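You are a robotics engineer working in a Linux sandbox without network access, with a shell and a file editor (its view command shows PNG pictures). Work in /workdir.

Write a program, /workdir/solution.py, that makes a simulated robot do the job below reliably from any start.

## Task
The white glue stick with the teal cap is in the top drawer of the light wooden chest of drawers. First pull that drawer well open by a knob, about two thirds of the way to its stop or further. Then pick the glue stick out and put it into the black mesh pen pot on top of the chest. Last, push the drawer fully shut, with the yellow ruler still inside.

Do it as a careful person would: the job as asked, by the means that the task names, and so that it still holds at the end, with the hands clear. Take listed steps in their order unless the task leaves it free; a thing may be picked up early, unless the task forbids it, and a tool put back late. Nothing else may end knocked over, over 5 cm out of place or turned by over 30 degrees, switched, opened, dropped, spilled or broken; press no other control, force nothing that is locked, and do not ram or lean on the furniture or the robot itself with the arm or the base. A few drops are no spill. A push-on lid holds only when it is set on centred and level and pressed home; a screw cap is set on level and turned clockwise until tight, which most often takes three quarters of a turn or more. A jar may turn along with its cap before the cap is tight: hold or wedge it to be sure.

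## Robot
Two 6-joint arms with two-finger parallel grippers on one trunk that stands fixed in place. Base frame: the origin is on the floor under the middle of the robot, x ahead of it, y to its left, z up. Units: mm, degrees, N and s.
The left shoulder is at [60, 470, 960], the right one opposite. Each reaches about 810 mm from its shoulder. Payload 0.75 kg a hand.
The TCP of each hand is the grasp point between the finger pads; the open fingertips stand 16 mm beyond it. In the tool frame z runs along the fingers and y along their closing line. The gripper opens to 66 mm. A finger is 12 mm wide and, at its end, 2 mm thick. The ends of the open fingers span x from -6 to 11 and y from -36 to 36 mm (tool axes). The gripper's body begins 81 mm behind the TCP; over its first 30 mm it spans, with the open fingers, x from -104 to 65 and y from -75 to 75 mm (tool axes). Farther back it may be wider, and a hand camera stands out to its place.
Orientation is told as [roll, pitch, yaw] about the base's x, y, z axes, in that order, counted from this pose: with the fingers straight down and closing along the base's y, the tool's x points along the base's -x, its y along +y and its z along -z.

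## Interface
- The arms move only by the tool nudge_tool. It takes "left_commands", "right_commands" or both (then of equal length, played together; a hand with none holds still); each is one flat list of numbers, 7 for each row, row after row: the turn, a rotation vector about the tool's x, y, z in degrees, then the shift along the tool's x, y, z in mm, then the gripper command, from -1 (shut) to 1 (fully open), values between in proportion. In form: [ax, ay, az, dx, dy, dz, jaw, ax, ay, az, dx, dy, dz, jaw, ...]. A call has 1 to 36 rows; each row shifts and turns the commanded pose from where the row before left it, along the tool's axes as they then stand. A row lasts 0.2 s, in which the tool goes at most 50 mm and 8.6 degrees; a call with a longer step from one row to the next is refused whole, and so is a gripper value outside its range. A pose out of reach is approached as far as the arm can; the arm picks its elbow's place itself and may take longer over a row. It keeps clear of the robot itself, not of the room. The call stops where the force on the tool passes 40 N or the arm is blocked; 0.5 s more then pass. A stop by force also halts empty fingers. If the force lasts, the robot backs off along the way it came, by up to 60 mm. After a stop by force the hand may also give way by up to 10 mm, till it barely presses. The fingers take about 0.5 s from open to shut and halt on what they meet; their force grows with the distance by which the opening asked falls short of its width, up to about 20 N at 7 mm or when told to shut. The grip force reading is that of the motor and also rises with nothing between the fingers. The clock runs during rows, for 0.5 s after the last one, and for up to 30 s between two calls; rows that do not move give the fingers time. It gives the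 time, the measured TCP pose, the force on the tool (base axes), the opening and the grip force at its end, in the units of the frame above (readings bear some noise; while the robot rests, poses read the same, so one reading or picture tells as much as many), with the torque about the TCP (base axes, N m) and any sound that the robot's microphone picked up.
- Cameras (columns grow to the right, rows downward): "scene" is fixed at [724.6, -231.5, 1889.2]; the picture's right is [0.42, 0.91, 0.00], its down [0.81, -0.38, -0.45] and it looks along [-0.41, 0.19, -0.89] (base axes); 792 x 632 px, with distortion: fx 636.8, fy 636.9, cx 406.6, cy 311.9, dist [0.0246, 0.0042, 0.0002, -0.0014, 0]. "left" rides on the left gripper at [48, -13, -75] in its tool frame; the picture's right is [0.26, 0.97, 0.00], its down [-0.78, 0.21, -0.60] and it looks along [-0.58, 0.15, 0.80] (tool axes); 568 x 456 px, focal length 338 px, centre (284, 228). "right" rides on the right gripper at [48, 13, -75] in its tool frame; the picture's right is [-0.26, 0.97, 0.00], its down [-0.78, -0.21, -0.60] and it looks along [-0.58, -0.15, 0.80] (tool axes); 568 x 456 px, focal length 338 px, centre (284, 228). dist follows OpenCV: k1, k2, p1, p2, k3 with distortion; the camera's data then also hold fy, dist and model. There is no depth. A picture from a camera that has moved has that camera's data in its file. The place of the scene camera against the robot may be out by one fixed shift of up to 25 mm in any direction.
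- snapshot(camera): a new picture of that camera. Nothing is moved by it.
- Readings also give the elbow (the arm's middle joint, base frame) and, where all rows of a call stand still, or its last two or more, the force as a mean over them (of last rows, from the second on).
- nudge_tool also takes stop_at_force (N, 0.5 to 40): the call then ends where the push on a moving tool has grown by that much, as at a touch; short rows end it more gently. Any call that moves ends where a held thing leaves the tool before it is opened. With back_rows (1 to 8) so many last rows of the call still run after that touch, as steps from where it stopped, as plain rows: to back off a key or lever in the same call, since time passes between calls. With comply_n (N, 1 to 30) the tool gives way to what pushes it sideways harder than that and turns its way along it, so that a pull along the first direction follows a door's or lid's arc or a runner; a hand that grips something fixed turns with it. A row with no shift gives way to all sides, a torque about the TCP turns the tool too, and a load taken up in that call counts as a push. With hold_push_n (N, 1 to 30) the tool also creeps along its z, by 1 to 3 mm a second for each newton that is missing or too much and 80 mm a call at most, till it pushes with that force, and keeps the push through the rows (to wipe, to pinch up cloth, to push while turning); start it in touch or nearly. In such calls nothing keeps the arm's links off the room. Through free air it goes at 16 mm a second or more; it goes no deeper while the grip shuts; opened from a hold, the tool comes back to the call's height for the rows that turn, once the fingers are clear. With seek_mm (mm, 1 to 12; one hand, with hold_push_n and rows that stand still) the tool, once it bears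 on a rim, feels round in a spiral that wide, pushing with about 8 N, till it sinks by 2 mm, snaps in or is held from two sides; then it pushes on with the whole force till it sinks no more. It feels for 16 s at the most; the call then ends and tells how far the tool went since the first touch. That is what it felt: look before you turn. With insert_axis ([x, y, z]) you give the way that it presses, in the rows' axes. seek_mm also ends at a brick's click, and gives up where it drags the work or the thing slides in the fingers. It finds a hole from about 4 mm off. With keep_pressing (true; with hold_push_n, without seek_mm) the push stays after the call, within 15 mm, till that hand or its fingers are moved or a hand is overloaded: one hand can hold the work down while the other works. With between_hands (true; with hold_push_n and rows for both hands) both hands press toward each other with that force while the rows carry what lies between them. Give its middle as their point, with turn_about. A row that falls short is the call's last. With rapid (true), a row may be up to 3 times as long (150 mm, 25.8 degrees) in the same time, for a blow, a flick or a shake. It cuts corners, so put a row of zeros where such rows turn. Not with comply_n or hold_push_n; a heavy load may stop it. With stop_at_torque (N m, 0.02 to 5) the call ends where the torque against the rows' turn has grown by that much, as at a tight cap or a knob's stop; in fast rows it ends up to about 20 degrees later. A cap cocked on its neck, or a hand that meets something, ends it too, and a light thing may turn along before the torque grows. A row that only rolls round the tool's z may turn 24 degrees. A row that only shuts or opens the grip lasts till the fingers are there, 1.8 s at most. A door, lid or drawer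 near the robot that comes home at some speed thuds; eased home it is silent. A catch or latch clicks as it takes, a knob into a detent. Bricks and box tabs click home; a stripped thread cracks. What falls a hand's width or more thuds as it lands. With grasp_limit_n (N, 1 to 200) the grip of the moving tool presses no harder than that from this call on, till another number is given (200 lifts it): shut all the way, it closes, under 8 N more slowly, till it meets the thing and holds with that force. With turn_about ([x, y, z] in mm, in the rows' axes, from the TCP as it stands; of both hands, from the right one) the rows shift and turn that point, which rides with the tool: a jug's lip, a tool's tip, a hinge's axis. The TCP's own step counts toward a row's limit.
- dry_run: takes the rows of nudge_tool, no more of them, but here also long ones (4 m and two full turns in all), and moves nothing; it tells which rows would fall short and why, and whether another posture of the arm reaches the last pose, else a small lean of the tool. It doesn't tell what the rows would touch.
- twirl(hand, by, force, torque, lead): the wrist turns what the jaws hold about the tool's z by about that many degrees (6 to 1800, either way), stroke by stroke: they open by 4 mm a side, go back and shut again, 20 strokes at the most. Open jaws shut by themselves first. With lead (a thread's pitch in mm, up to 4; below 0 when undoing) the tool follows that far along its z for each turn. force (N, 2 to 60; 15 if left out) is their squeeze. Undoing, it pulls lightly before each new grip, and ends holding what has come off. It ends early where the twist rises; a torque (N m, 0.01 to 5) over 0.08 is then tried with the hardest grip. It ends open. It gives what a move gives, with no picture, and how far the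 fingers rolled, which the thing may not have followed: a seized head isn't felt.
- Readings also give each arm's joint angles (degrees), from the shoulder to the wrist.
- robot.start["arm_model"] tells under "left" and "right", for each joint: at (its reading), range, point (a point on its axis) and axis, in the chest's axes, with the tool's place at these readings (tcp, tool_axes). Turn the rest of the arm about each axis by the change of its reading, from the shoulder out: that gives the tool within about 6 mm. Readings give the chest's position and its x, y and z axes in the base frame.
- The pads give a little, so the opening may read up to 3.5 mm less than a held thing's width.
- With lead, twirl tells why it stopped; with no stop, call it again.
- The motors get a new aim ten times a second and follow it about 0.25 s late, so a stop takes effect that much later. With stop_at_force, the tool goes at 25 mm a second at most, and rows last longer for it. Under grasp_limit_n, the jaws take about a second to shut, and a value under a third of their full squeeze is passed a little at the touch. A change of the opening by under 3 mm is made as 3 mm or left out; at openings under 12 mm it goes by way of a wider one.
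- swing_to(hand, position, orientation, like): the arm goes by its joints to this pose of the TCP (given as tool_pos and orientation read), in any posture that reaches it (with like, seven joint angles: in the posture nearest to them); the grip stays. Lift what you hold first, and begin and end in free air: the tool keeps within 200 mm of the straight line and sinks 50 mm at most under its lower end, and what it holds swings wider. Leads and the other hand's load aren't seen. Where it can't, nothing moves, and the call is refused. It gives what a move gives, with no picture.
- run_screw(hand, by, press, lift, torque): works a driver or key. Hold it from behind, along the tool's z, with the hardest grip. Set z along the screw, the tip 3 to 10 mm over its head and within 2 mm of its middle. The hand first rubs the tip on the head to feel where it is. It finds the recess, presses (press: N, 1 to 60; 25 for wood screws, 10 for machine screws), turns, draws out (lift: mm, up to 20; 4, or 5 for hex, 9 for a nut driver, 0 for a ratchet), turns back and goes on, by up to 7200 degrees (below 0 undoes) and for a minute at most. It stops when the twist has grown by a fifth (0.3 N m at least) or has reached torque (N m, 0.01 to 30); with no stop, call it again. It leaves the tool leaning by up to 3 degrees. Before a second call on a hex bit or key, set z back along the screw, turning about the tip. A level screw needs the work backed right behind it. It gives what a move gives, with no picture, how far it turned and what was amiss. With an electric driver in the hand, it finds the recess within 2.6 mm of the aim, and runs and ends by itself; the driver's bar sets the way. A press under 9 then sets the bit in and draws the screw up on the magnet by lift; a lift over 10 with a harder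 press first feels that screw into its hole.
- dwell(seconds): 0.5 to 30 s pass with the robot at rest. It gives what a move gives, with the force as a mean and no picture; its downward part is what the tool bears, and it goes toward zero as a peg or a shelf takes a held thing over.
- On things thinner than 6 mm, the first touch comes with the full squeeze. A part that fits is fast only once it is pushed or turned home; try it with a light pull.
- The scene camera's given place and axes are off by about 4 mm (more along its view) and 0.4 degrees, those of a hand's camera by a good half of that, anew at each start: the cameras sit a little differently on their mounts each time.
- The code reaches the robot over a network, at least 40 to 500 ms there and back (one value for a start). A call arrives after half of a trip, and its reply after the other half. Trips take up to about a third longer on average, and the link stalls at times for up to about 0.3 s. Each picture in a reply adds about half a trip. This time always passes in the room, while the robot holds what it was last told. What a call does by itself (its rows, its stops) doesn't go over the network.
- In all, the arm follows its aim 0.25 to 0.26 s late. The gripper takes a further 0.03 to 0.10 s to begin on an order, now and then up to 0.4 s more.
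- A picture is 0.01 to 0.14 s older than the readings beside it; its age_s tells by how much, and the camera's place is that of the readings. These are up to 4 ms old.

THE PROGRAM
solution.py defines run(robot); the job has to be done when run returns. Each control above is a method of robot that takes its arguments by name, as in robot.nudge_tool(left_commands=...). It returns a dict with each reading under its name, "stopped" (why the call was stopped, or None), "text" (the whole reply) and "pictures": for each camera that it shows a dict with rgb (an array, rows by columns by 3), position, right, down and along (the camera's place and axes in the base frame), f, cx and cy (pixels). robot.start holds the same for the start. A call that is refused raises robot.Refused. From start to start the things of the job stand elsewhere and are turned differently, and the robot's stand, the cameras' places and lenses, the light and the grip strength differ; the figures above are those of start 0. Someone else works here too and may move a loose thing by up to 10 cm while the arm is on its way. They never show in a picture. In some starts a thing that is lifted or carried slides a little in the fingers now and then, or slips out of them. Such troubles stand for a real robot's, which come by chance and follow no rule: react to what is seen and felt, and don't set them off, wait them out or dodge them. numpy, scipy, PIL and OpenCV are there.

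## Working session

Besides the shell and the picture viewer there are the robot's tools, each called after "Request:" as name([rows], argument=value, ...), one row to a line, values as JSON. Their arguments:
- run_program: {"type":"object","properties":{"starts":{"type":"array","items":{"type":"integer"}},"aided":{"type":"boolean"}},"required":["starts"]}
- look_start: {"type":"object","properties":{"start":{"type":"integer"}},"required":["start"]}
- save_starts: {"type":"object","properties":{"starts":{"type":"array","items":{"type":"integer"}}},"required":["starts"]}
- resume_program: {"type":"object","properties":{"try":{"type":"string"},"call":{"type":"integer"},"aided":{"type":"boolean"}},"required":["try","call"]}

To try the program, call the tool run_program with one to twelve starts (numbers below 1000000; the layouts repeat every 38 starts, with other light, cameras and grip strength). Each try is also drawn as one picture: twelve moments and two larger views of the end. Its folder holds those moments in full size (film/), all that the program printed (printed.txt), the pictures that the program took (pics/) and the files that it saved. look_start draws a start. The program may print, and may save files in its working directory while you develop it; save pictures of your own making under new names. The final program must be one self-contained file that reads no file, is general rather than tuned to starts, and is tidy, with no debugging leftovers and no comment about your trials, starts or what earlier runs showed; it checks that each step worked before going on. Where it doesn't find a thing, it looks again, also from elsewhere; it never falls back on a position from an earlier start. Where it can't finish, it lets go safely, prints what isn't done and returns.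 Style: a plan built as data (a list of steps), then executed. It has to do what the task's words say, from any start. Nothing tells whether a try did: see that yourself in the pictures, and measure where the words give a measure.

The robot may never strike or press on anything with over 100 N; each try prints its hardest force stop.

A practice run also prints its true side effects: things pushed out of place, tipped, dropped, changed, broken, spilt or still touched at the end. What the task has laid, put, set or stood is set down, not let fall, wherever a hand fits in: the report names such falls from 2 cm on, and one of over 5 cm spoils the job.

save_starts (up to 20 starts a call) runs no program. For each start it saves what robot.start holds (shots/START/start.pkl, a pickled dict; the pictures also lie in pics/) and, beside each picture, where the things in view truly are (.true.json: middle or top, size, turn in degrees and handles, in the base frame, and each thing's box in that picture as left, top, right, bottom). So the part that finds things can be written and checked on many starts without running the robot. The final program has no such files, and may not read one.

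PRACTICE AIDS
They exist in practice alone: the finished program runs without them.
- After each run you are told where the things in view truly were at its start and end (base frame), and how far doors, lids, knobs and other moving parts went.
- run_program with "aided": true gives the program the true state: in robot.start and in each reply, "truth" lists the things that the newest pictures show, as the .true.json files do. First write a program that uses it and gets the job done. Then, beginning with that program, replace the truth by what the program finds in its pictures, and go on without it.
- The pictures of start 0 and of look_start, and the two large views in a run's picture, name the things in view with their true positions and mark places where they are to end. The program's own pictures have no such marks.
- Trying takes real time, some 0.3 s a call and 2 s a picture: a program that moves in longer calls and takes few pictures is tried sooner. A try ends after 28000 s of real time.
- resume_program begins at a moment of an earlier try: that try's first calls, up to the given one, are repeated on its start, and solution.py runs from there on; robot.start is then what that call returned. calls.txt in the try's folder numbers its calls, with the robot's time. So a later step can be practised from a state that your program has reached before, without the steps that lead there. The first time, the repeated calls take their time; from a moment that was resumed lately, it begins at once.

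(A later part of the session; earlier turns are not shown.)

View /workdir/runs/036_start44/film.png

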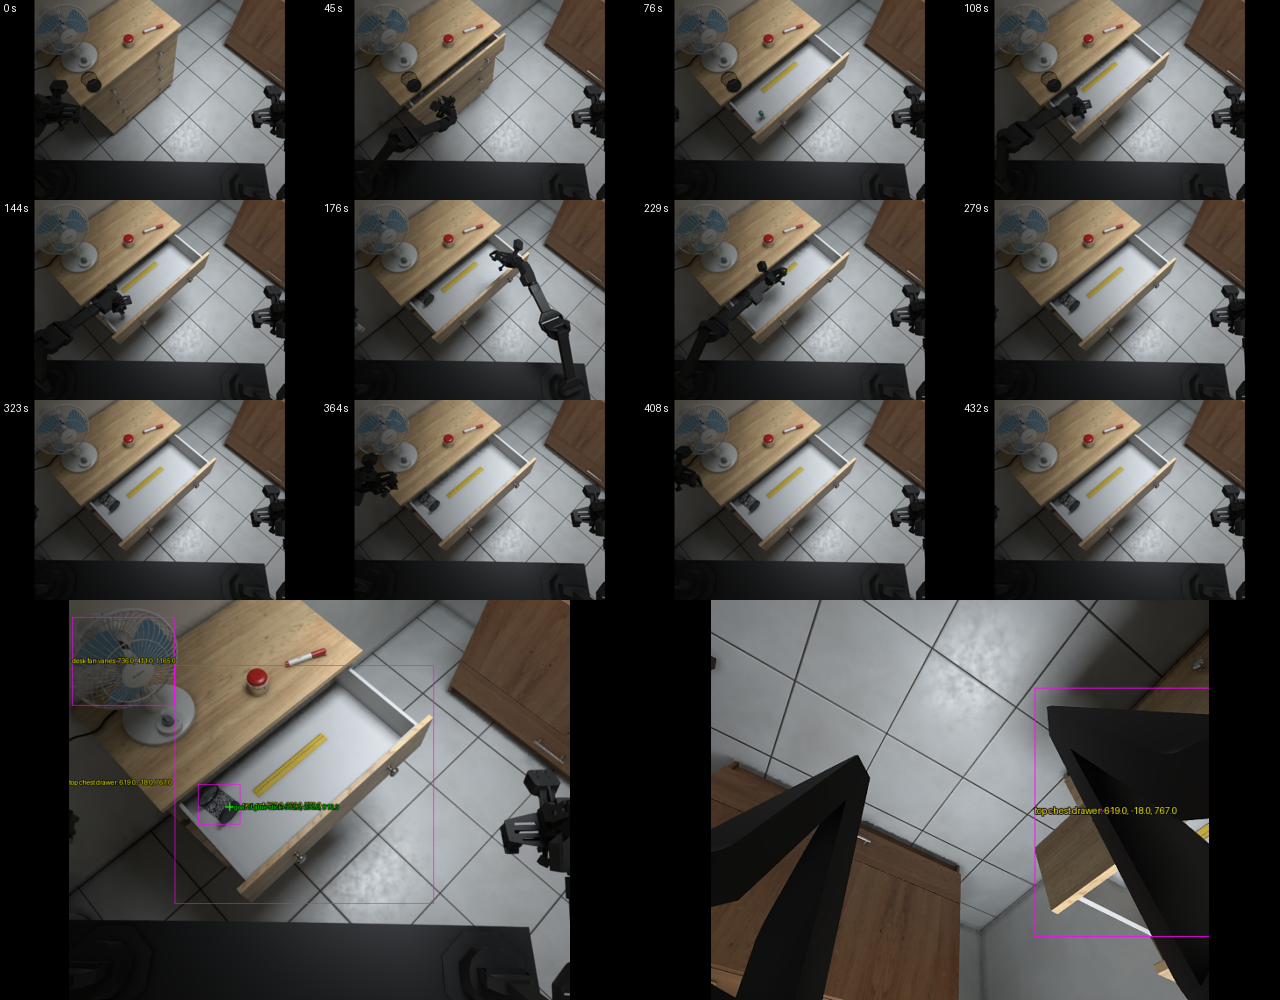

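```bash
cd /workdir; cat src/30_arm.py
```

```text
# ---------------------------------------------------------------- the arms

class Linkage:
    """The geometry of one arm in the base frame. A pose is a place and the tool's axes."""

    UPPER, FORE, HAND, BEND = 305.9, 300.0, 199.7, 11.31
    LOW, HIGH = np.array([-92, -98, 24, -168, 12, -168]), np.array([92, 66, 165, 168, 120, 168])

    def __init__(self, side):
        mirror = -1 if side == "left" else 1
        self.signs = np.array([mirror, 1, 1, mirror, 1, mirror])
        self.shoulder = np.array([60.0, -470.0 * mirror, 960.0])

    def chain(self, joints):
        """Elbow, wrist and tool axes."""
        q = np.moveaxis(joints * self.signs, -1, 0)
        waist = about(2, q[0])
        elbow = self.shoulder + self.UPPER * (waist @ about(1, q[1] + self.BEND))[..., 2]
        forearm = waist @ about(1, q[1] + q[2])
        return elbow, elbow + self.FORE * forearm[..., 2], forearm @ about(2, q[3]) @ about(1, q[4]) @ about(2, q[5])

    def pose(self, joints):
        _, wrist, axes = self.chain(joints)
        return wrist + self.HAND * axes[..., 2], axes

    def solve(self, place, axes):
        """The joints for a pose; one that is too far off gives a straight elbow, which has no slack."""
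        def angle(a, b, opposite):
            return np.degrees(np.arccos(np.clip((a * a + b * b - opposite ** 2) / (2 * a * b), -1, 1)))

        def bearing(y, x):
            return np.degrees(np.arctan2(y, x))

        x, y, z = np.moveaxis(place - self.HAND * axes[..., 2] - self.shoulder, -1, 0)
        reach, waist = np.sqrt(x * x + y * y + z * z), bearing(y, x)
        lift = bearing(np.hypot(x, y), z) - angle(reach, self.UPPER, self.FORE) - self.BEND
        elbow = 180 - angle(self.UPPER, self.FORE, reach) + self.BEND
        wrist = np.swapaxes(about(2, waist) @ about(1, lift + elbow), -1, -2) @ axes
        return self.signs * np.stack([waist, lift, elbow, bearing(wrist[..., 1, 2], wrist[..., 0, 2]),
                                      np.degrees(np.arccos(np.clip(wrist[..., 2, 2], -1, 1))),
                                      bearing(wrist[..., 2, 1], -wrist[..., 2, 0])], -1)

    def slack(self, joints):
        """Degrees that are left to the nearest end of a joint's useful range."""
        return np.minimum(joints - self.LOW, self.HIGH - joints).min(-1)

    def between(self, start, end, pace):
        """Joints from start to end, without the first, with the tool going at most pace mm a step."""
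        place, axes = self.pose(np.linspace(start, end, 11))
        shift = np.linalg.norm(np.diff(place, axis=0), axis=1).max()
        turn = max(np.linalg.norm(spin_of(np.swapaxes(axes[:-1], 1, 2) @ axes[1:]), axis=1).max(),
                   np.abs(end - start).max() / 10)
        return np.linspace(start, end, 2 + int(10 * max(shift, 5 * turn) / pace))[1:]


class Room:
    """What is known about the chest and the things; gap tells how far points are from all that."""

    def __init__(self):
        self.origin, self.axes = np.zeros(3), np.eye(3)
        self.opening, self.opening_spread, self.latched = 0.0, 1.0, True
        self.pot, self.stick, self.holder = None, None, None

    def from_base(self, points):
        return (points - self.origin) @ self.axes

    def to_base(self, points):
        return self.origin + points @ self.axes.T

    def note_opening(self, opening, spread):
        self.opening, self.opening_spread = float(np.clip(opening, 0, DRAWER_TRAVEL)), max(spread, 1.0)

    def widest_opening(self):
        """How far the drawer can go before it meets the robot or its stop."""
        openings = np.arange(1, DRAWER_TRAVEL + 1)
        edge = line((FACE_U, -FACE_HALF, PLATE[0, 2]), (FACE_U, FACE_HALF, PLATE[0, 2]))
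        gaps = box_distance(self.to_base(edge + openings[:, None, None] * OUT), PLATE).min(1)
        return float(np.cumprod(gaps > 0).sum())

    def in_pot(self, stick):
        return stick is not None and stick[0, 2] > POT_RIM - 20 and np.linalg.norm(stick[0, :2] - self.pot) < POT_RADIUS

    def has_place_for(self, stick):
        """Whether a stick can be there: in the pot, or else clear of it and of the chest."""
        points = np.linspace(*stick, 9)[1:-1]
        from_pot = segment_distance(points, *np.array([(*self.pot, TOP_Z), (*self.pot, POT_RIM)])) - POT_RADIUS
        return self.in_pot(stick) or min(from_pot.min(), box_distance(points, chest_boxes(self.opening)).min()) > 2

    def kept_clear(self, opening):
        """Boxes that the arms stay out of: other things stand on the back of the top, tall ones farthest back."""
        behind_pot = 0 if self.pot is None else self.pot[0] - POT_RADIUS - 10
        boxes = [[(TOP_BACK, -TOP_HALF - 20, TOP_Z), (min(-160, behind_pot), TOP_HALF, 1330)],
                 [(TOP_BACK, -TOP_HALF, TOP_Z), (-100, TOP_HALF, 965)]]
        if self.stick is None and self.holder is None:
            boxes.append([(BOX_BACK, -BOX_HALF, BOX_FLOOR), (FACE_BACK + opening, BOX_HALF, BOX_RIM)])
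        return np.array(boxes)

    def gap(self, points, opening, ignore):
        boxes = [*chest_boxes(opening), *self.kept_clear(opening)]
        for centre in knob_centres(opening)[2 if "knob" in ignore else 0:4]:
            boxes.append(centre + [(FACE_U, -KNOB_RADIUS, -KNOB_RADIUS), (8, KNOB_RADIUS, KNOB_RADIUS)])
        gaps = [box_distance(points, boxes)]
        if self.pot is not None:
            from_wall = np.hypot(points[..., 0] - self.pot[0], points[..., 1] - self.pot[1]) - POT_RADIUS - 2
            gaps.append(np.hypot(from_wall, points[..., 2] - np.clip(points[..., 2], TOP_Z, POT_RIM - 4)) - 4)
        if self.stick is not None and "stick" not in ignore:
            gaps.append(segment_distance(points, *np.linspace(*self.stick, 17)[[1, -2]]) - STICK_RADIUS)
        return np.min(gaps, 0)


class Arm:
    """One arm. Joints are as read; poses are where the hand truly is, in the chest's frame.

    The belief holds the errors of the six joints and of the chest's place.
    """

    SPREAD = [1.2, 0.8, 0.8, 3.0, 2.0, 3.0, 10.0, 10.0, 4.0]
    HOME = np.array([0.0, -19.3, 90.8, 0, 108.9, 0])
    # How far each joint's command runs ahead before the joint's friction gives.
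    PLAY = np.array([0.15, 1.0, 0.4, 0.2, 0.25, 0.15])
    # How far a free joint may rest from its command.
    SAG = np.array([2.0, 4.5, 2.5, 3.0, 2.5, 3.0])

    def __init__(self, robot, side, room):
        self.robot, self.side, self.room, self.linkage = robot, side, room, Linkage(side)
        self.belief, self.other, self.home = Belief.around(0, self.SPREAD), None, self.HOME
        self.jaw, self.load, self.strain, self.troubles = 1.0, None, np.zeros(6), []
        self.read(robot.start)
        self.aim = self.joints_at_look = self.joints
        self.told_mount = Camera.of(robot.start["pictures"][side]).inside(*self.linkage.pose(self.joints))
        self.mount_change, self.mount_score = np.zeros(6), 0

    # Where the arm is.

    def read(self, reply):
        roll, pitch, yaw = reply[f"{self.side}_orientation"]
        axes = about(2, yaw) @ about(1, pitch) @ about(0, roll) @ np.diag([-1, 1, -1])
        self.joints = self.linkage.solve(np.array(reply[f"{self.side}_tool_pos"]), axes)
        self.width, self.heard_click = reply[f"{self.side}_grip_width"], "click" in reply["text"]

    def pose(self, joints=None, errors=None):
        joints = self.joints if joints is None else joints
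        errors = self.belief.mean if errors is None else errors
        place, axes = self.linkage.pose(joints + errors[:6])
        return self.room.from_base(place) + errors[6:9], self.room.axes.T @ axes

    def solve(self, place, axes):
        errors = self.belief.mean
        return self.linkage.solve(self.room.to_base(place - errors[6:]), self.room.axes @ axes) - errors[:6]

    def spheres(self, joints, width, ignore=()):
        """Centres and radii of spheres that cover the hand, its load and the arm."""
        place, axes = self.pose(joints)
        elbow, wrist, _ = self.linkage.chain(joints + self.belief.mean[:6])
        links = [wrist + share * (elbow - wrist) for share in (0.2, 0.4, 0.6, 0.8, 1)]
        links += [elbow + share * (self.linkage.shoulder - elbow) for share in (0.15, 0.3)]
        local, radii = hand_spheres(width)
        load = [] if self.load is None or "load" in ignore else list(np.linspace(*self.load, 9)[1:-1])
        local = np.vstack([local, *load])
        centres = np.concatenate([place[..., None, :] + local @ np.swapaxes(axes, -1, -2),
                                  self.room.from_base(np.stack(links, -2)) + self.belief.mean[6:]], -2)
        return centres, np.concatenate([radii, [STICK_RADIUS] * len(load), [45.0] * len(links)])

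    def gaps(self, joints, width=None, opening=None, ignore=(), other_joints=None):
        """For each posture and sphere: the gap to the room, the robot's body, the other arm and its own forearm."""
        centres, radii = self.spheres(joints, self.width if width is None else width, ignore)
        gaps = np.minimum(self.room.gap(centres, self.room.opening if opening is None else opening, ignore),
                          box_distance(self.room.to_base(centres - self.belief.mean[6:]), BODY)) - radii
        others, other_radii = self.other.spheres(self.other.joints if other_joints is None else other_joints, JAW_MAX)
        apart = cdist([others[0], *others[other_radii > 40]], centres.reshape(-1, 3)).min(0)
        gaps = np.minimum(gaps, apart.reshape(gaps.shape) - radii - 100)
        palm = (radii > STICK_RADIUS) & (radii < 25)
        forearm = segment_distance(centres[..., palm, :], centres[..., -7:-6, :], centres[..., -3:-2, :])
        gaps[..., palm] = np.minimum(gaps[..., palm], 3 * (forearm - radii[palm] - 25))
        return gaps

    def clearance(self, *posture, **surroundings):
        return self.gaps(*posture, **surroundings).min(-1)

    def ease(self, pose, width, opening=None, ignore=()):
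        """For many poses: the lesser of slack and clearance, with the other arm at home; -inf if out of reach."""
        joints = self.solve(*pose)
        slack = self.linkage.slack(joints)
        ease, reached = np.full(len(slack), -np.inf), slack > 0
        if reached.any():
            clearance = self.clearance(joints[reached], width, opening, ignore, self.other.home)
            ease[reached] = np.minimum(slack[reached], clearance)
        # A posture near which things have gone wrong twice counts as a tight one.
        if len(self.troubles) > 1:
            ease = np.minimum(ease, 0.5 + np.sort(cdist(joints, self.troubles, "chebyshev"))[:, 1] / 4)
        return ease

    def choose_home(self):
        """Where the arm waits: straight ahead, or turned inward as far as it takes to stand clear."""
        homes = self.HOME + np.outer(range(0, 61, 10), np.eye(6)[0])
        self.home = homes[np.minimum(self.clearance(homes, other_joints=self.HOME), 45).argmax()]

    def is_home(self):
        return np.abs(self.joints - self.home).max() < 5

    def holds(self, radius):
        """Whether the fingers are as far apart as on a round thing of this radius."""
        return -7 < self.width - 2 * radius < 3

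    def give(self, force):
        """How far the command must run ahead for a level force: the arm is stiff along its reach, soft across it."""
        reach = unit((self.pose()[0] - self.room.from_base(self.linkage.shoulder)) * (1, 1, 0))
        return 1.6 * force - 1.4 * (force @ reach) * reach

    def faded(self, joints):
        """The belief as it holds for another posture than that of the last look."""
        fade = 0.01 + min(0.12, np.abs(joints - self.joints_at_look).max() / 500)
        return Belief(self.belief.mean, (1 - fade) * self.belief.cov + fade * np.diag(np.square(self.SPREAD)))

    def doubt(self, joints):
        """How far the hand is likely to be from where it is thought to be, in this posture."""
        steps = np.linalg.cholesky(self.faded(joints).cov).T
        moved = [self.pose(joints, self.belief.mean + step)[0] for step in steps]
        return np.linalg.norm(moved - self.pose(joints)[0], 2)

    def margin(self, joints):
        """The gap to keep in free moves to this posture."""
        return np.clip(2 * self.doubt(joints), 14, 40)

    # Seeing.

    def mount(self):
        return self.told_mount.nudged(self.mount_change)

    def calibrate_mount(self, raw):
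        """The open fingers in a picture tell how the camera truly sits on the hand."""
        fingers = finger_outline()
        match = EdgeMatch(Picture(raw["rgb"]), lambda change: (self.told_mount.nudged(change), fingers),
                          Belief.around(0, [0.2] * 3 + [2.0] * 3), 900, noise=1.5)
        if match.score > self.mount_score:
            self.mount_change, self.mount_score = match.belief.mean, match.score

    def see_load(self, raw):
        """Corrects where the stick sits between the fingers, in which it may slide and swivel."""
        view = View(self.mount(), Picture(raw["rgb"], free_of_fingers(self.mount(), self.width, None)))
        along = unit(self.load[1] - self.load[0])
        slid = [(self.load + slide * along - STICK_IN_HAND) @ about(1, swivel).T + STICK_IN_HAND
                for slide, swivel in combinations((0, 12, 24), (-25, 0, 25))]
        as_it_was, anew = (sharpened(view, sticks, (5, 0.7, 5), 1, 7) for sticks in ([self.load], slid))
        score, stick = anew if anew[0] > as_it_was[0] + 6 else as_it_was
        if score > GOOD_STICK_MATCH:
            self.load = stick * (1, 0, 1)

    def look(self, raw=None):
        """Corrects the belief and the drawer's opening by a picture, a new one unless it is given."""
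        raw = raw or self.robot.snapshot(camera=self.side)["pictures"][self.side]
        if self.width > JAW_MAX - 2:
            self.calibrate_mount(raw)
        if self.load is not None:
            self.see_load(raw)
        match, fresh = self.match(raw, self.faded(self.joints)), self.match(raw, Belief.around(0, self.SPREAD))
        if fresh.score > 1.5 * max(match.score, 10) + 25:
            match = fresh
        sure = match.score > GOOD_MATCH
        if sure:
            self.belief, self.joints_at_look = match.belief.first(9), self.joints
            self.room.note_opening(match.belief.mean[9], np.sqrt(match.belief.cov[9, 9]))
        return View(match.model(np.append(self.belief.mean, 0))[0], match.picture, sure)

    def match(self, raw, belief):
        """Matches the chest to one of this hand's pictures."""
        told, mount = Camera.of(raw), self.mount()
        axes = told.axes.T @ self.told_mount.axes
        joints = self.linkage.solve(told.place - axes @ self.told_mount.place, axes)
        chest = ChestOutline(mount.outside(*self.pose(joints)).place, self.room.opening)
        return EdgeMatch(Picture(raw["rgb"], free_of_fingers(mount, self.width, self.load)),
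                         lambda numbers: (mount.outside(*self.pose(joints, numbers)), chest.at(numbers[9])),
                         belief.joined([self.room.opening], [self.room.opening_spread]))

    # Moving.

    def send(self, path, **options):
        """Commands these joints, a row each. Tells whether the rows ran to their end."""
        for first in range(0, len(path), 36):
            aims = np.vstack([self.aim, path[first:first + 36]])
            places, axes = self.linkage.pose(aims)
            back = np.swapaxes(axes[:-1], 1, 2)
            rows = np.column_stack([spin_of(back @ axes[1:]), turned(back, np.diff(places, axis=0)),
                                    np.full(len(back), self.jaw)])
            reply = self.robot.nudge_tool(**{f"{self.side}_commands": rows.ravel().tolist()}, **options)
            self.read(reply)
            went = not reply["stopped"] and "out of reach" not in reply["text"]
            self.aim, self.strain = (aims[-1], self.strains(aims, 1)[-1]) if went else (self.joints, np.zeros(6))
            if self.load is not None and (not self.holds(STICK_RADIUS) or "left the tool" in (reply["stopped"] or "")):
                self.load = None
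                raise Failure("it slipped out of the fingers")
            if not went:
                return False
        return True

    def strains(self, path, gain):
        """How much of each joint's play is taken up along a path whose steps count gain times."""
        return np.array(list(itertools.accumulate(
            gain * np.diff(path, axis=0), lambda strain, step: np.clip(strain + step, -self.PLAY, self.PLAY),
            initial=self.strain)))[1:]

    def grip(self, width):
        """Moves the fingers. On letting go the robot may shift its command, which a slight wiggle then brings out."""
        self.jaw = 2 * width / JAW_MAX - 1
        self.send(self.aim + np.outer((0, 0, 0, 0, 0.03, 0), np.eye(6)[0]))

    def relax(self):
        """Takes the command back to where the arm is, so that it presses on nothing."""
        self.send(self.linkage.between(self.aim, self.joints, 10))

    def slide(self, place, axes, pace=10, within=np.inf):
        """Goes straight to a pose, and makes up for what the joints lag till it is within so far of it.

        The joints' friction alone can stop a move, so it goes on after a stop, twice at most.
        """
        stops = 0
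        for _ in range(5):
            start = self.pose()
            length = max(np.linalg.norm(place - start[0]), 5 * np.linalg.norm(spin_of(start[1].T @ axes)))
            path = np.vstack([self.joints, self.solve(*straight(start, (place, axes), 2 + int(length / pace)))])
            if (self.linkage.slack(path[1:]).min() < min(self.linkage.slack(self.joints), 0) - 4
                    or np.abs(np.diff(path, axis=0)).max() > 20):
                raise Failure("a straight move is out of reach")
            sag = self.aim - self.joints - self.strain
            went = self.send(path[1:] + sag + self.strains(path, self.PLAY / 0.15))
            if np.linalg.norm(self.pose()[0] - place) < (within if went else min(within, 10)):
                return
            stops, pace = stops + (not went), 6
            if stops > 2:
                raise Failure("the hand met something")
        if np.linalg.norm(self.pose()[0] - place) > within + 5:
            raise Failure("the hand did not get to its goal")

    def try_ways(self, joints, width, moves):
        """Places, axes and gaps along ways from a posture; the moves tell the shift and the tilt at each step."""
        place, axes = self.pose(joints)
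        places, all_axes = place + moves[..., :3], axes @ about(1, moves[..., 3])
        paths = self.solve(places, all_axes)
        reached = self.linkage.slack(paths) > min(0, self.linkage.slack(joints) - 1)
        reached &= np.abs(np.diff(paths, axis=1, prepend=paths[:, :1])).max(-1) < 7
        reached = reached.cumprod(1) > 0
        gaps = np.full(reached.shape + self.gaps(joints, width).shape, -100.0)
        gaps[reached] = self.gaps(paths[reached], width) if reached.any() else 0
        return places, all_axes, gaps

    def way_out(self, joints, width):
        """The poses by which the hand gets clear from a posture: just one, if a straight move will do."""
        backward = -self.pose(joints)[1][:, 2]
        ways = combinations((0, 1, 2), (0, 1, 2), (-1, 0, 1), (-1, 0, 1)) @ [backward, UP, OUT / 2, SIDEWAYS / 2]
        ways = np.array([(*way, tilt) for tilt in (0, -0.18, 0.18, -0.4, 0.4)
                         for way in unit(ways[np.linalg.norm(ways, axis=1) > 0.9])])
        lengths = np.arange(6, 151, 6)
        places, axes, gaps = self.try_ways(joints, width, lengths[:, None] * ways[:, None])
        closer, clearance = np.maximum(np.minimum(self.gaps(joints, width), 10) - gaps, 0).max(-1), gaps.min(-1)
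        risk = closer ** 2 / 4 + closer * (clearance < 1) * 4 + np.maximum(10 - clearance, 0) / 8
        worth = np.minimum(clearance, 45) - risk.cumsum(1) - lengths / 20 - 30 * np.abs(ways[:, 3:])
        best = np.unravel_index(worth.argmax(), worth.shape)
        return [(places[best], axes[best])] if clearance[best] > 18 else self.winding_way_out(joints, width, ways)

    def winding_way_out(self, joints, width, ways):
        """The poses after four legs, which are bred by chance and choice from these straight ways."""
        legs, random = np.repeat(4 * ways[:, None], 4, 1), np.random.default_rng(0)
        for spread in np.geomspace(2.5, 0.15, 25):
            places, axes, gaps = self.try_ways(joints, width, np.repeat(legs, 5, 1).cumsum(1))
            clearance = gaps.min(-1)
            worth = (4 * np.minimum(clearance[:, -1], 25) - 0.1 * (np.maximum(10 - clearance, 0) ** 2).sum(1)
                     + 0.15 * places[:, -1, 2] - 0.3 * np.linalg.norm(legs, axis=-1).sum(1))
            legs = np.repeat(legs[np.argsort(-worth)[:25]], 12, 0)
            changed = (np.arange(len(legs)) % 12 > 0)[:, None, None] * (random.random((len(legs), 4, 1)) < 0.6)
            legs += spread * changed * random.normal(0, (1, 1, 1, 0.6), legs.shape)
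        best = worth.argmax()
        if clearance[best].min() < min(self.clearance(joints, width), 0) - 2:
            raise Failure("there is no free way for the hand")
        return list(zip(places[best, 4::5], axes[best, 4::5]))

    def withdraw(self):
        """Takes the hand out of a tight place."""
        for enough in (40, 12):
            if self.clearance(self.joints) < enough:
                *bends, end = self.way_out(self.joints, self.width)
                for pose in bends:
                    self.slide(*pose, pace=8, within=4)
                self.slide(*end, within=15)

    def enter(self, pose):
        """Goes to a pose; into a tight place it follows the way out backward, looking as it goes."""
        joints, stations = self.solve(*pose), [pose]
        if self.clearance(joints) < 8:
            stations += self.way_out(joints, self.width)
        self.travel(self.solve(*stations.pop()))
        for station in reversed(stations):
            self.look()
            self.slide(*station, pace=8, within=3)

    def route(self, goal, random):
        """Stations on a way to these joints that keeps clear of everything, or None."""
        ends, margin = np.array([self.joints, goal]), self.margin(goal)
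        at_ends, (places, axes) = self.gaps(ends), self.pose(ends)
        need = np.minimum(np.clip(at_ends.min() - 1, 0, margin), at_ends[0] - 1)
        shares = random.dirichlet([0.6] * 3, (200, 2))[:, [0, 1, 1, 0, 1, 0]]
        vias = dot(shares, np.array([*ends, self.home]).T) + random.normal((0, -8, 0, 0, 0, 0), 11, (200, 6))
        vias = np.vstack([*(self.solve(places + height * UP, axes) for height in (70, 140)), vias])
        stations = np.vstack([ends, vias[(self.linkage.slack(vias) > 0) & (self.clearance(vias) > margin)][:70]])
        lengths = np.linalg.norm((stations[:, None] - stations) * (1, 1, 1, 0.4, 0.4, 0.2), axis=-1) + 10
        cleared = set()
        for _ in range(300):
            before, way = dijkstra(lengths, indices=1, return_predecessors=True)[1], [0]
            while before[way[-1]] >= 0:
                way.append(before[way[-1]])
            for leg in sorted(set(zip(way, way[1:])) - cleared):
                if (self.gaps(self.linkage.between(*stations[list(leg)], 12)) < need).any():
                    lengths[leg], lengths[leg[::-1]] = 0, 0
                    break
                cleared.add(leg)
            else:
                return list(stations[way[1:]]) if way[-1] == 1 else None
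        return None

    def travel(self, goal):
        """Goes to these joints through free air; after a stop or a miss it goes on more slowly."""
        for pace in (28, 14, 9):
            if self.clearance(self.joints) < 6:
                self.withdraw()
            if (np.abs(self.aim - self.joints) > self.SAG).any():
                self.aim = self.joints + self.strain
            stations = next(filter(None, (self.route(goal, np.random.default_rng(seed)) for seed in range(4))), None)
            if stations is None:
                raise Failure("there is no free way for the arm")
            if (all(self.send(self.linkage.between(self.aim, station, pace)) for station in stations)
                    and (np.abs(self.joints - goal) < self.SAG + 1).all()):
                return
        raise Failure("the arm did not get to its goal")
```

```bash
cd /workdir; cat src/10_head.py; cat src/35_plans.py; ls runs/036_start44 runs/036_start44/pics | head -80
```

```text
"""Open the top drawer, move the glue stick from it into the pen pot, and shut the drawer.

Places are kept in the chest's frame: its origin is on the floor, midway under the two knobs of the
shut top drawer; u points the way the drawers open, v to the right of someone facing them, z up.
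The arms truly stand a few degrees off their readings, so every picture from a hand is first matched
to an edge model of the chest. That gives the joints' errors and the drawer's opening.
Units: mm, degrees and N.
"""
import collections
import functools
import itertools

import cv2
import numpy as np
from scipy.optimize import least_squares
from scipy.sparse.csgraph import dijkstra
from scipy.spatial.distance import cdist
from scipy.spatial.transform import Rotation

OUT, SIDEWAYS, UP = np.eye(3)

# The chest of drawers.
TOP_FRONT, TOP_BACK, TOP_HALF, TOP_UNDER, TOP_Z, CEILING = -9.0, -459.0, 400.0, 882.0, 900.0, 864.0
FACE_U, FACE_BACK, FACE_HALF, FACE_LOW, FACE_HIGH = -23.0, -41.0, 387.0, 693.0, 876.0
BOX_HALF, BOX_WALL, BOX_FLOOR, BOX_RIM, BOX_BACK = 359.0, 12.0, 730.0, 846.0, -420.0
KNOB_V, KNOB_RADIUS, DRAWER_TRAVEL, DRAWER_FORCE = 201.0, 17.0, 343.0, 18.0
KNOB_PROFILE = [(-3.0, 16.2), (1.7, KNOB_RADIUS), (7.2, 13.2)]
KNOB_HEIGHTS, SEAM_HEIGHTS = (786.0, 597.0, 395.0, 181.0), (694.0, 500.0, 290.0, 72.0)

# The pen pot and the glue stick.
POT_RADIUS, POT_FLOOR, POT_RIM = 40.0, 905.0, 998.0
STICK_LENGTH, STICK_RADIUS, CAP_LENGTH = 97.0, 12.2, 38.0

# The robot: the plate that carries the arms, the rest of its body (base frame), and the hands (tool frame).
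PLATE = np.array([[-242.0, -600.0, 773.0], [174.0, 600.0, 835.0]])
BODY = np.array([PLATE + [[-10], [10]], [(-60, 370, 835), (140, 570, 1000)], [(-60, -570, 835), (140, -370, 1000)],
                 [(-260, -600, 835), (-120, 600, 2000)]])
JAW_MAX, TIP_Z = 66.0, 16.0

# A picture shows the chest, or a near stick, where about so many points of its outline lie on edges.
GOOD_MATCH, GOOD_STICK_MATCH = 20, 15


class Failure(Exception):
    """A step that did not work and cannot be mended."""


# ---------------------------------------------------------------- geometry

def unit(vectors):
    return vectors / np.linalg.norm(vectors, axis=-1, keepdims=True)


def dot(vectors, others):
    return np.einsum("...i,...i", vectors, others)


def about(axis, degrees):
    """Rotation matrices about coordinate axis 0, 1 or 2, for one angle or an array of them."""
    angle = np.radians(degrees)
    i, j = (axis + 1) % 3, (axis + 2) % 3
    matrix = np.zeros(np.shape(angle) + (3, 3))
    matrix[..., axis, axis] = 1
    matrix[..., i, i] = matrix[..., j, j] = np.cos(angle)
    matrix[..., j, i] = np.sin(angle)
    matrix[..., i, j] = -np.sin(angle)
    return matrix


def spin(vector):
    return Rotation.from_rotvec(vector, degrees=True).as_matrix()


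def spin_of(matrix):
    return Rotation.from_matrix(matrix).as_rotvec(degrees=True)


def turned(matrices, vectors):
    return np.einsum("...ij,...j->...i", matrices, vectors)


def hand_axes(closing, pointing):
    """Tool axes, as columns, from the fingers' closing line and the way they point."""
    closing, pointing = np.broadcast_arrays(closing, pointing)
    return np.stack([np.cross(closing, pointing), closing, pointing], -1)


def straight(start, end, count):
    """Poses along a straight line, without the first."""
    share = np.arange(1, count + 1)[:, None] / count
    return start[0] + share * (end[0] - start[0]), start[1] @ spin(share * spin_of(start[1].T @ end[1]))


def combinations(*ranges):
    """Every choice of one number from each range, as rows."""
    return np.array(list(itertools.product(*ranges)), float)


def circle(centre, axis, radius, count=40):
    first = unit(np.cross(axis, UP if abs(axis[2]) < 0.9 else OUT))
    angle = np.linspace(0, 2 * np.pi, count, endpoint=False)[:, None]
    return centre + radius * (np.cos(angle) * first + np.sin(angle) * np.cross(axis, first))


def line(start, end, step=4.0):
    return np.linspace(start, end, max(3, int(np.linalg.norm(np.subtract(end, start)) / step)))


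def box_distance(points, boxes):
    """How far points are from the nearest of one or more boxes; below 0 inside."""
    parts, least = np.ascontiguousarray(np.moveaxis(points, -1, 0), np.float32), np.float32(np.inf)
    for box in np.reshape(boxes, (-1, 2, 3)).astype(np.float32):
        x, y, z = (np.maximum(low - part, part - high) for part, low, high in zip(parts, *box))
        outside = np.sqrt(np.maximum(x, 0) ** 2 + np.maximum(y, 0) ** 2 + np.maximum(z, 0) ** 2)
        least = np.minimum(least, outside + np.minimum(np.maximum(np.maximum(x, y), z), 0))
    return least


def segment_distance(points, start, end):
    along = end - start
    share = np.clip(dot(points - start, along) / dot(along, along), 0, 1)
    apart = points - start - share[..., None] * along
    return np.sqrt(dot(apart, apart))


def hidden(points, eye, boxes):
    """Which points lie behind one of the boxes, as seen from the eye."""
    if not len(boxes):
        return np.zeros(len(points), bool)
    ray = (eye - points)[:, None] + 1e-9
    low = (boxes[:, 0] + 0.7 - points[:, None]) / ray
    high = (boxes[:, 1] - 0.7 - points[:, None]) / ray
    enter, leave = np.minimum(low, high).max(2), np.maximum(low, high).min(2)
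    return ((enter < leave) & (leave > 0) & (enter < 1)).any(1)


# ---------------------------------------------------------------- shapes

class Outline:
    """The edges of a thing as points with their directions, and the boxes that may hide them."""

    def __init__(self, points, tangents, boxes):
        self.points, self.tangents, self.boxes = points, tangents, boxes

    @classmethod
    def of(cls, curves, boxes=()):
        return cls(np.vstack(curves), unit(np.vstack([np.gradient(curve, axis=0) for curve in curves])), boxes)


def silhouette(eye, centre, axis, profile, count=80):
    """The contour of a convex turned body, whose profile lists places along the axis with their radii."""
    sight = unit(centre - eye)
    normals = circle(np.zeros(3), sight, 1, 72)
    radial = unit(normals - np.outer(normals @ axis, axis) + 1e-9)
    corners = np.array([centre - eye + height * axis + radius * radial for height, radius in profile])
    outermost = ((corners * normals).sum(-1) / (corners @ sight)).argmax(0)
    loop = corners[outermost, np.arange(len(normals))][[*range(len(normals)), 0]]
    run = np.append(0, np.cumsum(np.linalg.norm(np.diff(loop / (loop @ sight)[:, None], axis=0), axis=1)))
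    return eye + np.column_stack([np.interp(np.arange(count) / count * run[-1], run, part) for part in loop.T])


def chest_frame(place):
    """Origin and axes, in the base frame, of a chest that stands at (x, y, heading)."""
    return np.array([place[0], place[1], 0]), about(2, place[2])


def knob_centres(opening):
    """The middles of the knobs' heads, from the top left one on."""
    return np.array([(opening * (z == KNOB_HEIGHTS[0]), v, z) for z in KNOB_HEIGHTS for v in (-KNOB_V, KNOB_V)])


def chest_boxes(opening):
    back = FACE_BACK + opening
    return np.array([
        [(TOP_BACK, -TOP_HALF, TOP_UNDER), (TOP_FRONT, TOP_HALF, TOP_Z)],
        [(TOP_BACK, -FACE_HALF, CEILING), (FACE_BACK, FACE_HALF, TOP_Z)],
        [(TOP_BACK, -FACE_HALF, 0), (FACE_U, FACE_HALF, SEAM_HEIGHTS[0])],
        [(TOP_BACK, -FACE_HALF, 0), (FACE_BACK, -BOX_HALF, TOP_UNDER)],
        [(TOP_BACK, BOX_HALF, 0), (FACE_BACK, FACE_HALF, TOP_UNDER)],
        [(back, -FACE_HALF, FACE_LOW), (FACE_U + opening, FACE_HALF, FACE_HIGH)],
        [(BOX_BACK, -BOX_HALF, BOX_FLOOR - 20), (back, BOX_HALF, BOX_FLOOR)],
        [(back - BOX_WALL, -BOX_HALF, BOX_FLOOR), (back, BOX_HALF, BOX_RIM)],
        [(BOX_BACK + opening, -BOX_HALF, BOX_FLOOR), (BOX_BACK + BOX_WALL + opening, BOX_HALF, BOX_RIM)],
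        [(BOX_BACK, -BOX_HALF, BOX_FLOOR), (back, BOX_WALL - BOX_HALF, BOX_RIM)],
        [(BOX_BACK, BOX_HALF - BOX_WALL, BOX_FLOOR), (back, BOX_HALF, BOX_RIM)],
    ])


class ChestOutline:
    """The chest's edges as seen from near the eye, with the top drawer at about this opening."""

    def __init__(self, eye, opening):
        def across(u, half, z):
            return line((u, -half, z), (u, half, z))

        knobs = [silhouette(eye, centre, OUT, KNOB_PROFILE) for centre in knob_centres(opening)]
        fixed = knobs[2:] + [across(FACE_U, FACE_HALF, z) for z in SEAM_HEIGHTS[:0:-1]]
        fixed += [across(u, TOP_HALF, z) for u, z in ((TOP_FRONT, TOP_Z), (TOP_FRONT, TOP_UNDER), (TOP_BACK, TOP_Z))]
        fixed += [across(FACE_BACK, BOX_HALF, z) for z in (TOP_UNDER, CEILING)]
        moving = [knob - opening * OUT for knob in knobs[:2]]
        moving += [across(u, FACE_HALF, z)
                   for u, z in ((FACE_U, FACE_HIGH), (FACE_U, FACE_LOW), (FACE_BACK, FACE_HIGH))]
        front, back, inner = FACE_BACK - BOX_WALL, BOX_BACK + BOX_WALL, BOX_HALF - BOX_WALL
        moving += [across(FACE_BACK, inner, BOX_RIM)]
        moving += [across(u, inner, z) for u in (front, back) for z in (BOX_RIM, BOX_FLOOR)]
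        for side in (-1, 1):
            top, face = side * TOP_HALF, side * FACE_HALF
            fixed += [line((TOP_FRONT, top, TOP_Z), (TOP_BACK, top, TOP_Z)),
                      line((TOP_FRONT, top, TOP_Z), (TOP_FRONT, top, TOP_UNDER), 2),
                      line((FACE_U, face, SEAM_HEIGHTS[-1]), (FACE_U, face, SEAM_HEIGHTS[0]))]
            moving += [line((FACE_U, face, FACE_LOW), (FACE_U, face, FACE_HIGH)),
                       line((FACE_U, face, FACE_HIGH), (FACE_BACK, face, FACE_HIGH), 2)]
            moving += [line((u, side * inner, BOX_FLOOR), (u, side * inner, BOX_RIM)) for u in (front, back)]
            moving += [line((front, side * v, z), (back, side * v, z))
                       for v, z in ((BOX_HALF, BOX_RIM), (inner, BOX_RIM), (inner, BOX_FLOOR))]
        self.shut = Outline.of(fixed + moving)
        self.slide = np.outer(np.arange(len(self.shut.points)) >= sum(map(len, fixed)), OUT)

    def at(self, opening):
        return Outline(self.shut.points + opening * self.slide, self.shut.tangents, chest_boxes(opening))


def plate_outline(eye):
    """The edges at which the robot's plate stands against the floor."""
    (x0, y0, z0), (x1, y1, z1) = PLATE
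    corners = [(x0, y0), (x1, y0), (x1, y1), (x0, y1)]
    edges = [line((*corners[k - 1], z), (*corners[k], z), 8) for k in range(4) for z in (z0, z1)]
    return Outline.of([edge for edge in edges if hidden(2 * edge - eye, eye, PLATE[None]).mean() < 0.5])


def pot_outline(centre):
    return Outline.of([circle(np.array([*centre, z]), UP, POT_RADIUS, 90) for z in (TOP_Z, POT_RIM)])


def standing_stick(spot, level):
    """A stick is given by its two ends: the top of its cap, and its foot."""
    return np.array([(*spot[:2], level + STICK_LENGTH), (*spot[:2], level)])


def lying_stick(cap_and_heading, level):
    u, v, heading = cap_and_heading
    ends = np.array([0, STICK_LENGTH]) - CAP_LENGTH / 2
    return (u, v, level + STICK_RADIUS) + np.outer(ends, about(2, heading)[:, 0])


def is_standing(stick):
    return stick[0, 2] - stick[1, 2] > STICK_LENGTH / 2


def in_drawer(stick):
    return stick[1, 2] < BOX_RIM


def stick_contour(eye, stick, length=STICK_LENGTH):
    """The contour of so much of a stick, counted from the top of its cap."""
    profile = [(0, 3.7), (0.9, 9.8), (1.6, 11.5), (3.3, STICK_RADIUS), (length, STICK_RADIUS)]
    return silhouette(eye, stick[0], unit(stick[1] - stick[0]), profile, 120)


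def stick_outline(eye, stick, boxes=()):
    """The contour of a stick, and the near side of the lines where its cap begins and ends."""
    axis = unit(stick[1] - stick[0])
    side, angle = unit(np.cross(axis, eye - stick[0])), np.linspace(-1.2, 1.2, 30)[:, None]
    arc = stick[0] + STICK_RADIUS * (np.cos(angle) * np.cross(side, axis) + np.sin(angle) * side)
    return Outline.of([stick_contour(eye, stick), arc + 2 * axis, arc + CAP_LENGTH * axis], boxes)


def finger_section(z, width):
    """Corners of the finger on the tool's +y side, cut across at z."""
    back = min(TIP_Z - z, 64)
    return np.array([(x, width / 2 + y, z) for x in (-1.1 - 0.38 * back, 8.7 + 0.24 * back)
                     for y in (0, 2 + 0.42 * min(back, 48))])


def finger_outline():
    """The edges of the open fingers that a hand's camera sees against the room."""
    corner = (-1.1, 33.0, 16.0)
    edges = [(corner, (7.4, 33.2, 16.4)), (corner, (-18.3, 37.7, -31.7)), ((8.5, 35.1, 16.0), (14.0, 46.2, -10.6))]
    return Outline.of([line(*edge, 1)[1:] * (1, side, 1) for edge in edges for side in (-1, 1)])


@functools.cache
def hand_spheres(width):
    """Spheres that cover a hand with a safety margin, which is least at the fingertips."""
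    parts = [(finger_section(z, width) * (1, side, 1), 1 + (TIP_Z - z) / 16)
             for z in (TIP_Z, 8, 0, -8, -16, -24, -34, -46, -62) for side in (-1, 1)]
    parts += [(combinations((-18, 22), range(-70, 71, 20), (-86,)), 14),
              (combinations((-98,), (-18, 18), (-113,)), 21),
              (combinations((-72,), (-18, 18), (-124,)), 21),
              (combinations((54,), (-13, 13), (-81,)), 19),
              (combinations((-20, 20), (-25, 25), (-115,)), 30),
              (combinations((-45,), (-15, 15), (-135,)), 30),
              (combinations((0,), (0,), (-140, -170, -200)), 45)]
    return np.vstack([p for p, _ in parts]), np.concatenate([np.full(len(p), float(r)) for p, r in parts])


# ---------------------------------------------------------------- choosing how to hold things

KNOB_IN_HAND, STICK_IN_HAND = np.array([2.5, 0.0, 1.0]), np.array([2.5, 0.0, 4.0])
PICK_WIDTHS, RELEASE_WIDTH = (52.0, 41.0, 34.0), 36.0
# From how far the hand comes straight at what it is to grip: as a rule, and at least.
STAND_OFF, LEAST_STAND_OFF = 80.0, 30.0
# How far above the pot's floor the stick may be let go: the pot is nearly as deep as the stick is long.
FALLS = (5, 10, 14, 17, 25, 36)
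# How far the command may have to run ahead of the soft arm before the drawer follows.
ARM_GIVE = 25.0
LEAST_EASE = -3.0
# The worth below which a plan is worth bettering, and that which a second pick costs.
POOR, RELAY_COST = -36.0, 20.0


def backed(pose, distance):
    """A pose drawn back along the fingers."""
    return pose[0] - distance * pose[1][..., 2], pose[1]


def knob_pose(knob, opening, axes):
    return knob_centres(opening)[knob] - axes @ KNOB_IN_HAND, axes


def plan_stroke(arms, start, goal):
    """The arm, knob and tool axes that take the drawer nearest to an opening in one go, and how far that is."""
    openings = np.linspace(start, goal, 2 + int(abs(goal - start) / 15))
    lead = np.sign(goal - start) * ARM_GIVE
    roll, lean = combinations(range(0, 360, 10), range(-55, 56, 5)).T
    closing = about(0, roll)[..., 1]
    all_axes = hand_axes(closing, spin(lean[:, None] * closing) @ -OUT)
    options = []
    for arm, knob in itertools.product(arms, (0, 1)):
        def ease(axes, opening):
            hold = knob_pose(knob, opening, axes)
            return np.min([arm.ease(backed(hold, back), JAW_MAX, opening, ["knob", "stick"])
                           for back in np.linspace(0, STAND_OFF, 5)], 0)

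        least, left = ease(all_axes, start), np.arange(len(all_axes))
        for opening in openings[1:]:
            left = left[least[left] > 0]
            pulling = arm.linkage.slack(arm.solve(*knob_pose(knob, opening + lead, all_axes[left])))
            least[left] = np.min([least[left], ease(all_axes[left], opening), 3 + pulling], 0)
            left = left[least[left] > 0]
            if not len(left):
                break
            worth = np.minimum(least[left], 3) * 5 - np.abs(lean[left]) * 0.4
            options.append((abs(opening - start) / 2 + 40 * (opening == goal) + worth.max() - arm.doubt(arm.joints),
                            arm, knob, all_axes[left[worth.argmax()]], opening))
    if not options:
        raise Failure("no knob can be reached")
    return max(options, key=lambda option: option[0])[1:]


def comfort(ease):
    """What so much room is worth to a plan, from 0 down. At a pinch it may use up the hand's safety margin."""
    return np.where(ease > LEAST_EASE, -0.25 * np.maximum(12 - ease, 0) ** 2, -np.inf)


def angle_of(load):
    """The angle between a load and the fingers."""
    along = load[1] - load[0]
    return np.degrees(np.arctan2(-along[0], along[2]))


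def all_round(load, stick):
    """The poses, all round a stick, in which it sits in the hand as this load."""
    along = unit(stick[1] - stick[0])
    closing = circle(np.zeros(3), along, 1, 72)
    axes = hand_axes(closing, spin(angle_of(load) * closing) @ along)
    return stick[1] - axes @ load[1], axes


def upright(load, heading, lean, foot):
    """Poses in which a load has its foot at a place and leans by so much; above 0, toward the hand."""
    angle, closing = angle_of(load), about(2, heading)[..., 1]
    axes = hand_axes(closing, spin((angle + np.copysign(1, angle) * lean)[..., None] * closing) @ -UP)
    return foot - axes @ load[1], axes


def plan_into_pot(arm, load, pot):
    """The worth of the best way to take a load over the pot's rim and down to just above its floor.

    With it comes a function that gives the two poses of that way for any load and place of the pot.
    """
    heading, lean, fall, shift = combinations(range(0, 360, 10), range(-10, 21, 5), FALLS, (-8, 0, 8, 16)).T
    away = upright(load, heading, lean + 30, 0)[1][..., 2] * (1, 1, 0)
    foot = np.outer(POT_FLOOR + fall, UP) + shift[:, None] * unit(away)
    at_rim = shift - (POT_RIM - POT_FLOOR - fall) * np.tan(np.radians(lean))

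    def way(chosen, load, pot):
        return [upright(load, heading[chosen], np.minimum(lean[chosen] + 15, 25), np.array([*pot, POT_RIM + 25])),
                upright(load, heading[chosen], lean[chosen], foot[chosen] + (*pot, 0))]

    worth = comfort(POT_RADIUS - 2 - STICK_RADIUS - np.maximum(np.abs(shift), np.abs(at_rim)) - 3)
    slack = arm.linkage.slack(arm.solve(*way(..., load, pot)[0]))
    worth += np.where(slack > 0, comfort(slack), -np.inf)
    worth -= 0.5 * fall + 15 * (fall > 20) + 0.1 * np.abs(lean)
    left = np.flatnonzero(np.isfinite(worth))
    worth[left] += comfort(arm.ease(way(left, load, pot)[1], RELEASE_WIDTH, ignore=["load", "stick"]))
    return worth.max(), functools.partial(way, worth.argmax())


def plan_onto_floor(arm, load, stick):
    """The same for setting a load down so that it stands or lies as this stick."""
    def way(chosen, load):
        places, axes = all_round(load, stick)
        return [(places[chosen] + height * UP, axes[chosen]) for height in (45, 3)]

    worth = comfort(np.min([arm.ease(pose, PICK_WIDTHS[1], ignore=["load", "stick"]) for pose in way(..., load)], 0))
    return worth.max(), functools.partial(way, worth.argmax())


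class Grasp:
    """A pinch across the stick, so deep below the top of its cap and at this angle to its axis.

    The fingers come open to this width, from the side that has most room.
    """

    def __init__(self, stick, arm, width, depth, angle, stand_off):
        self.arm, self.width, self.depth, self.angle, self.stand_off = arm, width, depth, angle, stand_off
        # Round a lying stick the fingertips have to come close to the floor, so they take it by their very ends.
        shallow = 0 if is_standing(stick) else 3
        self.load = STICK_IN_HAND + shallow * UP + np.outer((-depth, STICK_LENGTH - depth), about(1, -angle)[:, 2])
        places, axes = all_round(self.load, stick)
        ease = np.full(len(places), np.inf)
        for back in np.linspace(2 * shallow, stand_off, 5):
            left = ease > LEAST_EASE
            ease[left] = np.minimum(ease[left], arm.ease(backed((places[left], axes[left]), back), width,
                                                         ignore=["load", "stick"]))
        worth = comfort(ease) - 0.02 * np.abs(arm.solve(places, axes) - arm.home).max(1)
        self.axes = axes[worth.argmax()]
        self.worth = (worth.max() - 0.1 * depth - 0.8 * max(18 - depth, 0) - 0.05 * abs(angle)
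                      - 0.03 * (PICK_WIDTHS[0] - width) ** 2)

    def pose(self, stick):
        return stick[0] - self.axes @ self.load[0], self.axes


class Planner:
    """Finds how to get the stick into a pot: at once, or by way of one of the free spots on the drawer's floor."""

    def __init__(self, arms, pot, spots):
        self.arms, self.pot, self.spots, self.known = arms, pot, spots, {}

    def grasps(self, stick, widths=PICK_WIDTHS, depths=(13, 18, 28, 50, 75), spacing=5, stand_off=STAND_OFF):
        """The grasps that there is room for, from the best one down."""
        steepest = 90 if is_standing(stick) else 135
        choices = itertools.product(self.arms, widths, depths, range(-steepest, steepest + 1, spacing), [stand_off])
        grasps = [Grasp(stick, *choice) for choice in choices]
        return sorted((grasp for grasp in grasps if np.isfinite(grasp.worth)), key=lambda grasp: -grasp.worth)

    def best(self, grasps, plan):
        """The grasp that is best together with what a plan does next, and the worth of both."""
        best, most = None, -np.inf
        for grasp in itertools.takewhile(lambda grasp: grasp.worth > most, grasps):
            kind = plan, grasp.arm, grasp.load.tobytes()
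                self.known[kind] = plan(grasp.arm, grasp.load)[0]
            if grasp.worth + self.known[kind] > most:
                best, most = grasp, grasp.worth + self.known[kind]
        return best, most

    def direct(self, arm, load):
        return plan_into_pot(arm, load, self.pot)

    def by_relay(self, arm, load):
        """The worth of the best way to set a load down and take it anew, and how the stick is then to be set."""
        return max(((plan_onto_floor(arm, load, stick)[0] + worth - RELAY_COST, stick) for worth, stick in self.relays),
                   key=lambda relay: relay[0], default=(-np.inf, None))

    def relays(self):
        """The standing and the lying sticks that are best taken to the pot, each after its worth."""
        standing = [standing_stick(spot, BOX_FLOOR) for spot in self.spots]
        lying = [lying_stick((*spot, heading), BOX_FLOOR)
                 for spot in self.spots[::2] for heading in (65, 115, 245, 295)]
        relays = []
        for sticks in (standing, lying):
            worths = [self.best(self.grasps(stick, PICK_WIDTHS[:1], (15,), 15), self.direct)[1] for stick in sticks]
            relays += sorted(zip(worths, sticks), key=lambda relay: -relay[0])[:10]
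        return relays

    def choose(self, stick):
        """The best grasp of a stick and its worth, or None and -inf."""
        for stand_off in (STAND_OFF, LEAST_STAND_OFF):
            grasps = self.grasps(stick, stand_off=stand_off)
            grasp, worth = self.best(grasps, self.direct)
            if worth < POOR:
                grasp, worth = max((grasp, worth), self.best(grasps[:80], self.by_relay), key=lambda choice: choice[1])
            if grasp:
                break
        return grasp, worth
runs/036_start44:
calls.txt
film
film.png
log.pkl
pics
printed.txt
solution.py
trace.txt

runs/036_start44/pics:
000_left.json
000_left.png
000_right.json
000_right.png
000_scene.json
000_scene.png
001_scene.json
001_scene.png
005_left.json
005_left.png
007_left.json
007_left.png
028_left.json
028_left.png
029_scene.json
029_scene.png
033_scene.json
033_scene.png
037_left.json
037_left.png
041_left.json
041_left.png
044_left.json
044_left.png
046_left.json
046_left.png
049_left.json
049_left.png
051_left.json
051_left.png
052_scene.json
052_scene.png
056_left.json
056_left.png
057_scene.json
057_scene.png
061_left.json
061_left.png
062_scene.json
062_scene.png
063_scene.json
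063_scene.png
066_scene.json
066_scene.png
068_left.json
068_left.png
071_left.json
071_left.png
075_right.json
075_right.png
076_left.json
076_left.png
077_scene.json
077_scene.png
078_scene.json
078_scene.png
080_scene.json
080_scene.png
082_left.json
082_left.png
084_left.json
084_left.png
089_scene.json
089_scene.png
091_left.json
091_left.png
095_right.json
095_right.png
098_left.json
```

```bash
cd /workdir; cat mont.py | head -30; python3 -c "
from PIL import Image
ims=[Image.open('runs/036_start44/pics/'+n) for n in ['051_left.png','052_scene.png','056_left.png','057_scene.png','061_left.png','062_scene.png']]
W=Image.new('RGB',(568+792,632*3))
for i in range(3):
    W.paste(ims[2*i],(0,632*i)); W.paste(ims[2*i+1],(568,632*i))
W.save('v/a.png')
"; sed -n 45,66p runs/036_start44/calls.txt | cut -c1-200
```

```text
import cv2,numpy as np,sys
def mont(files,out,cols,w,labels=None):
    ims=[]
    for k,f in enumerate(files):
        im=cv2.imread(f) if isinstance(f,str) else f
        im=cv2.resize(im,(w,int(im.shape[0]*w/im.shape[1])),interpolation=cv2.INTER_AREA)
        cv2.putText(im,str(labels[k] if labels else k),(5,20),0,0.7,(0,255,255),2)
        ims.append(im)
    h=max(i.shape[0] for i in ims)
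    ims=[np.pad(i,((0,h-i.shape[0]),(0,0),(0,0))) for i in ims]
    while len(ims)%cols: ims.append(np.zeros_like(ims[0]))
    cv2.imwrite(out,np.vstack([np.hstack(ims[i:i+cols]) for i in range(0,len(ims),cols)]))
if __name__=='__main__':
    for a,b in((0,20),(20,38)):
        mont([f'shots/{i}/pics/000_scene.png' for i in range(a,b)],f'v/sc{a}.png',5,396,list(range(a,b)))
        mont([f'shots/{i}/pics/000_left.png' for i in range(a,b)],f'v/le{a}.png',5,396,list(range(a,b)))
45 128.1 s snapshot
46 136.3 s nudge_tool
47 139.3 s nudge_tool
48 139.3 s snapshot
49 142.2 s snapshot
50 144.2 s snapshot
51 148.3 s nudge_tool
52 150.9 s nudge_tool
53 151.0 s snapshot
54 154.8 s nudge_tool
55 154.8 s snapshot
56 160.0 s nudge_tool
57 160.1 s snapshot
58 166.6 s nudge_tool
59 171.6 s nudge_tool
60 171.7 s snapshot
61 172.7 s snapshot
62 175.6 s snapshot
63 178.0 s snapshot
64 184.8 s nudge_tool
65 184.8 s snapshot
66 188.6 s nudge_tool
```

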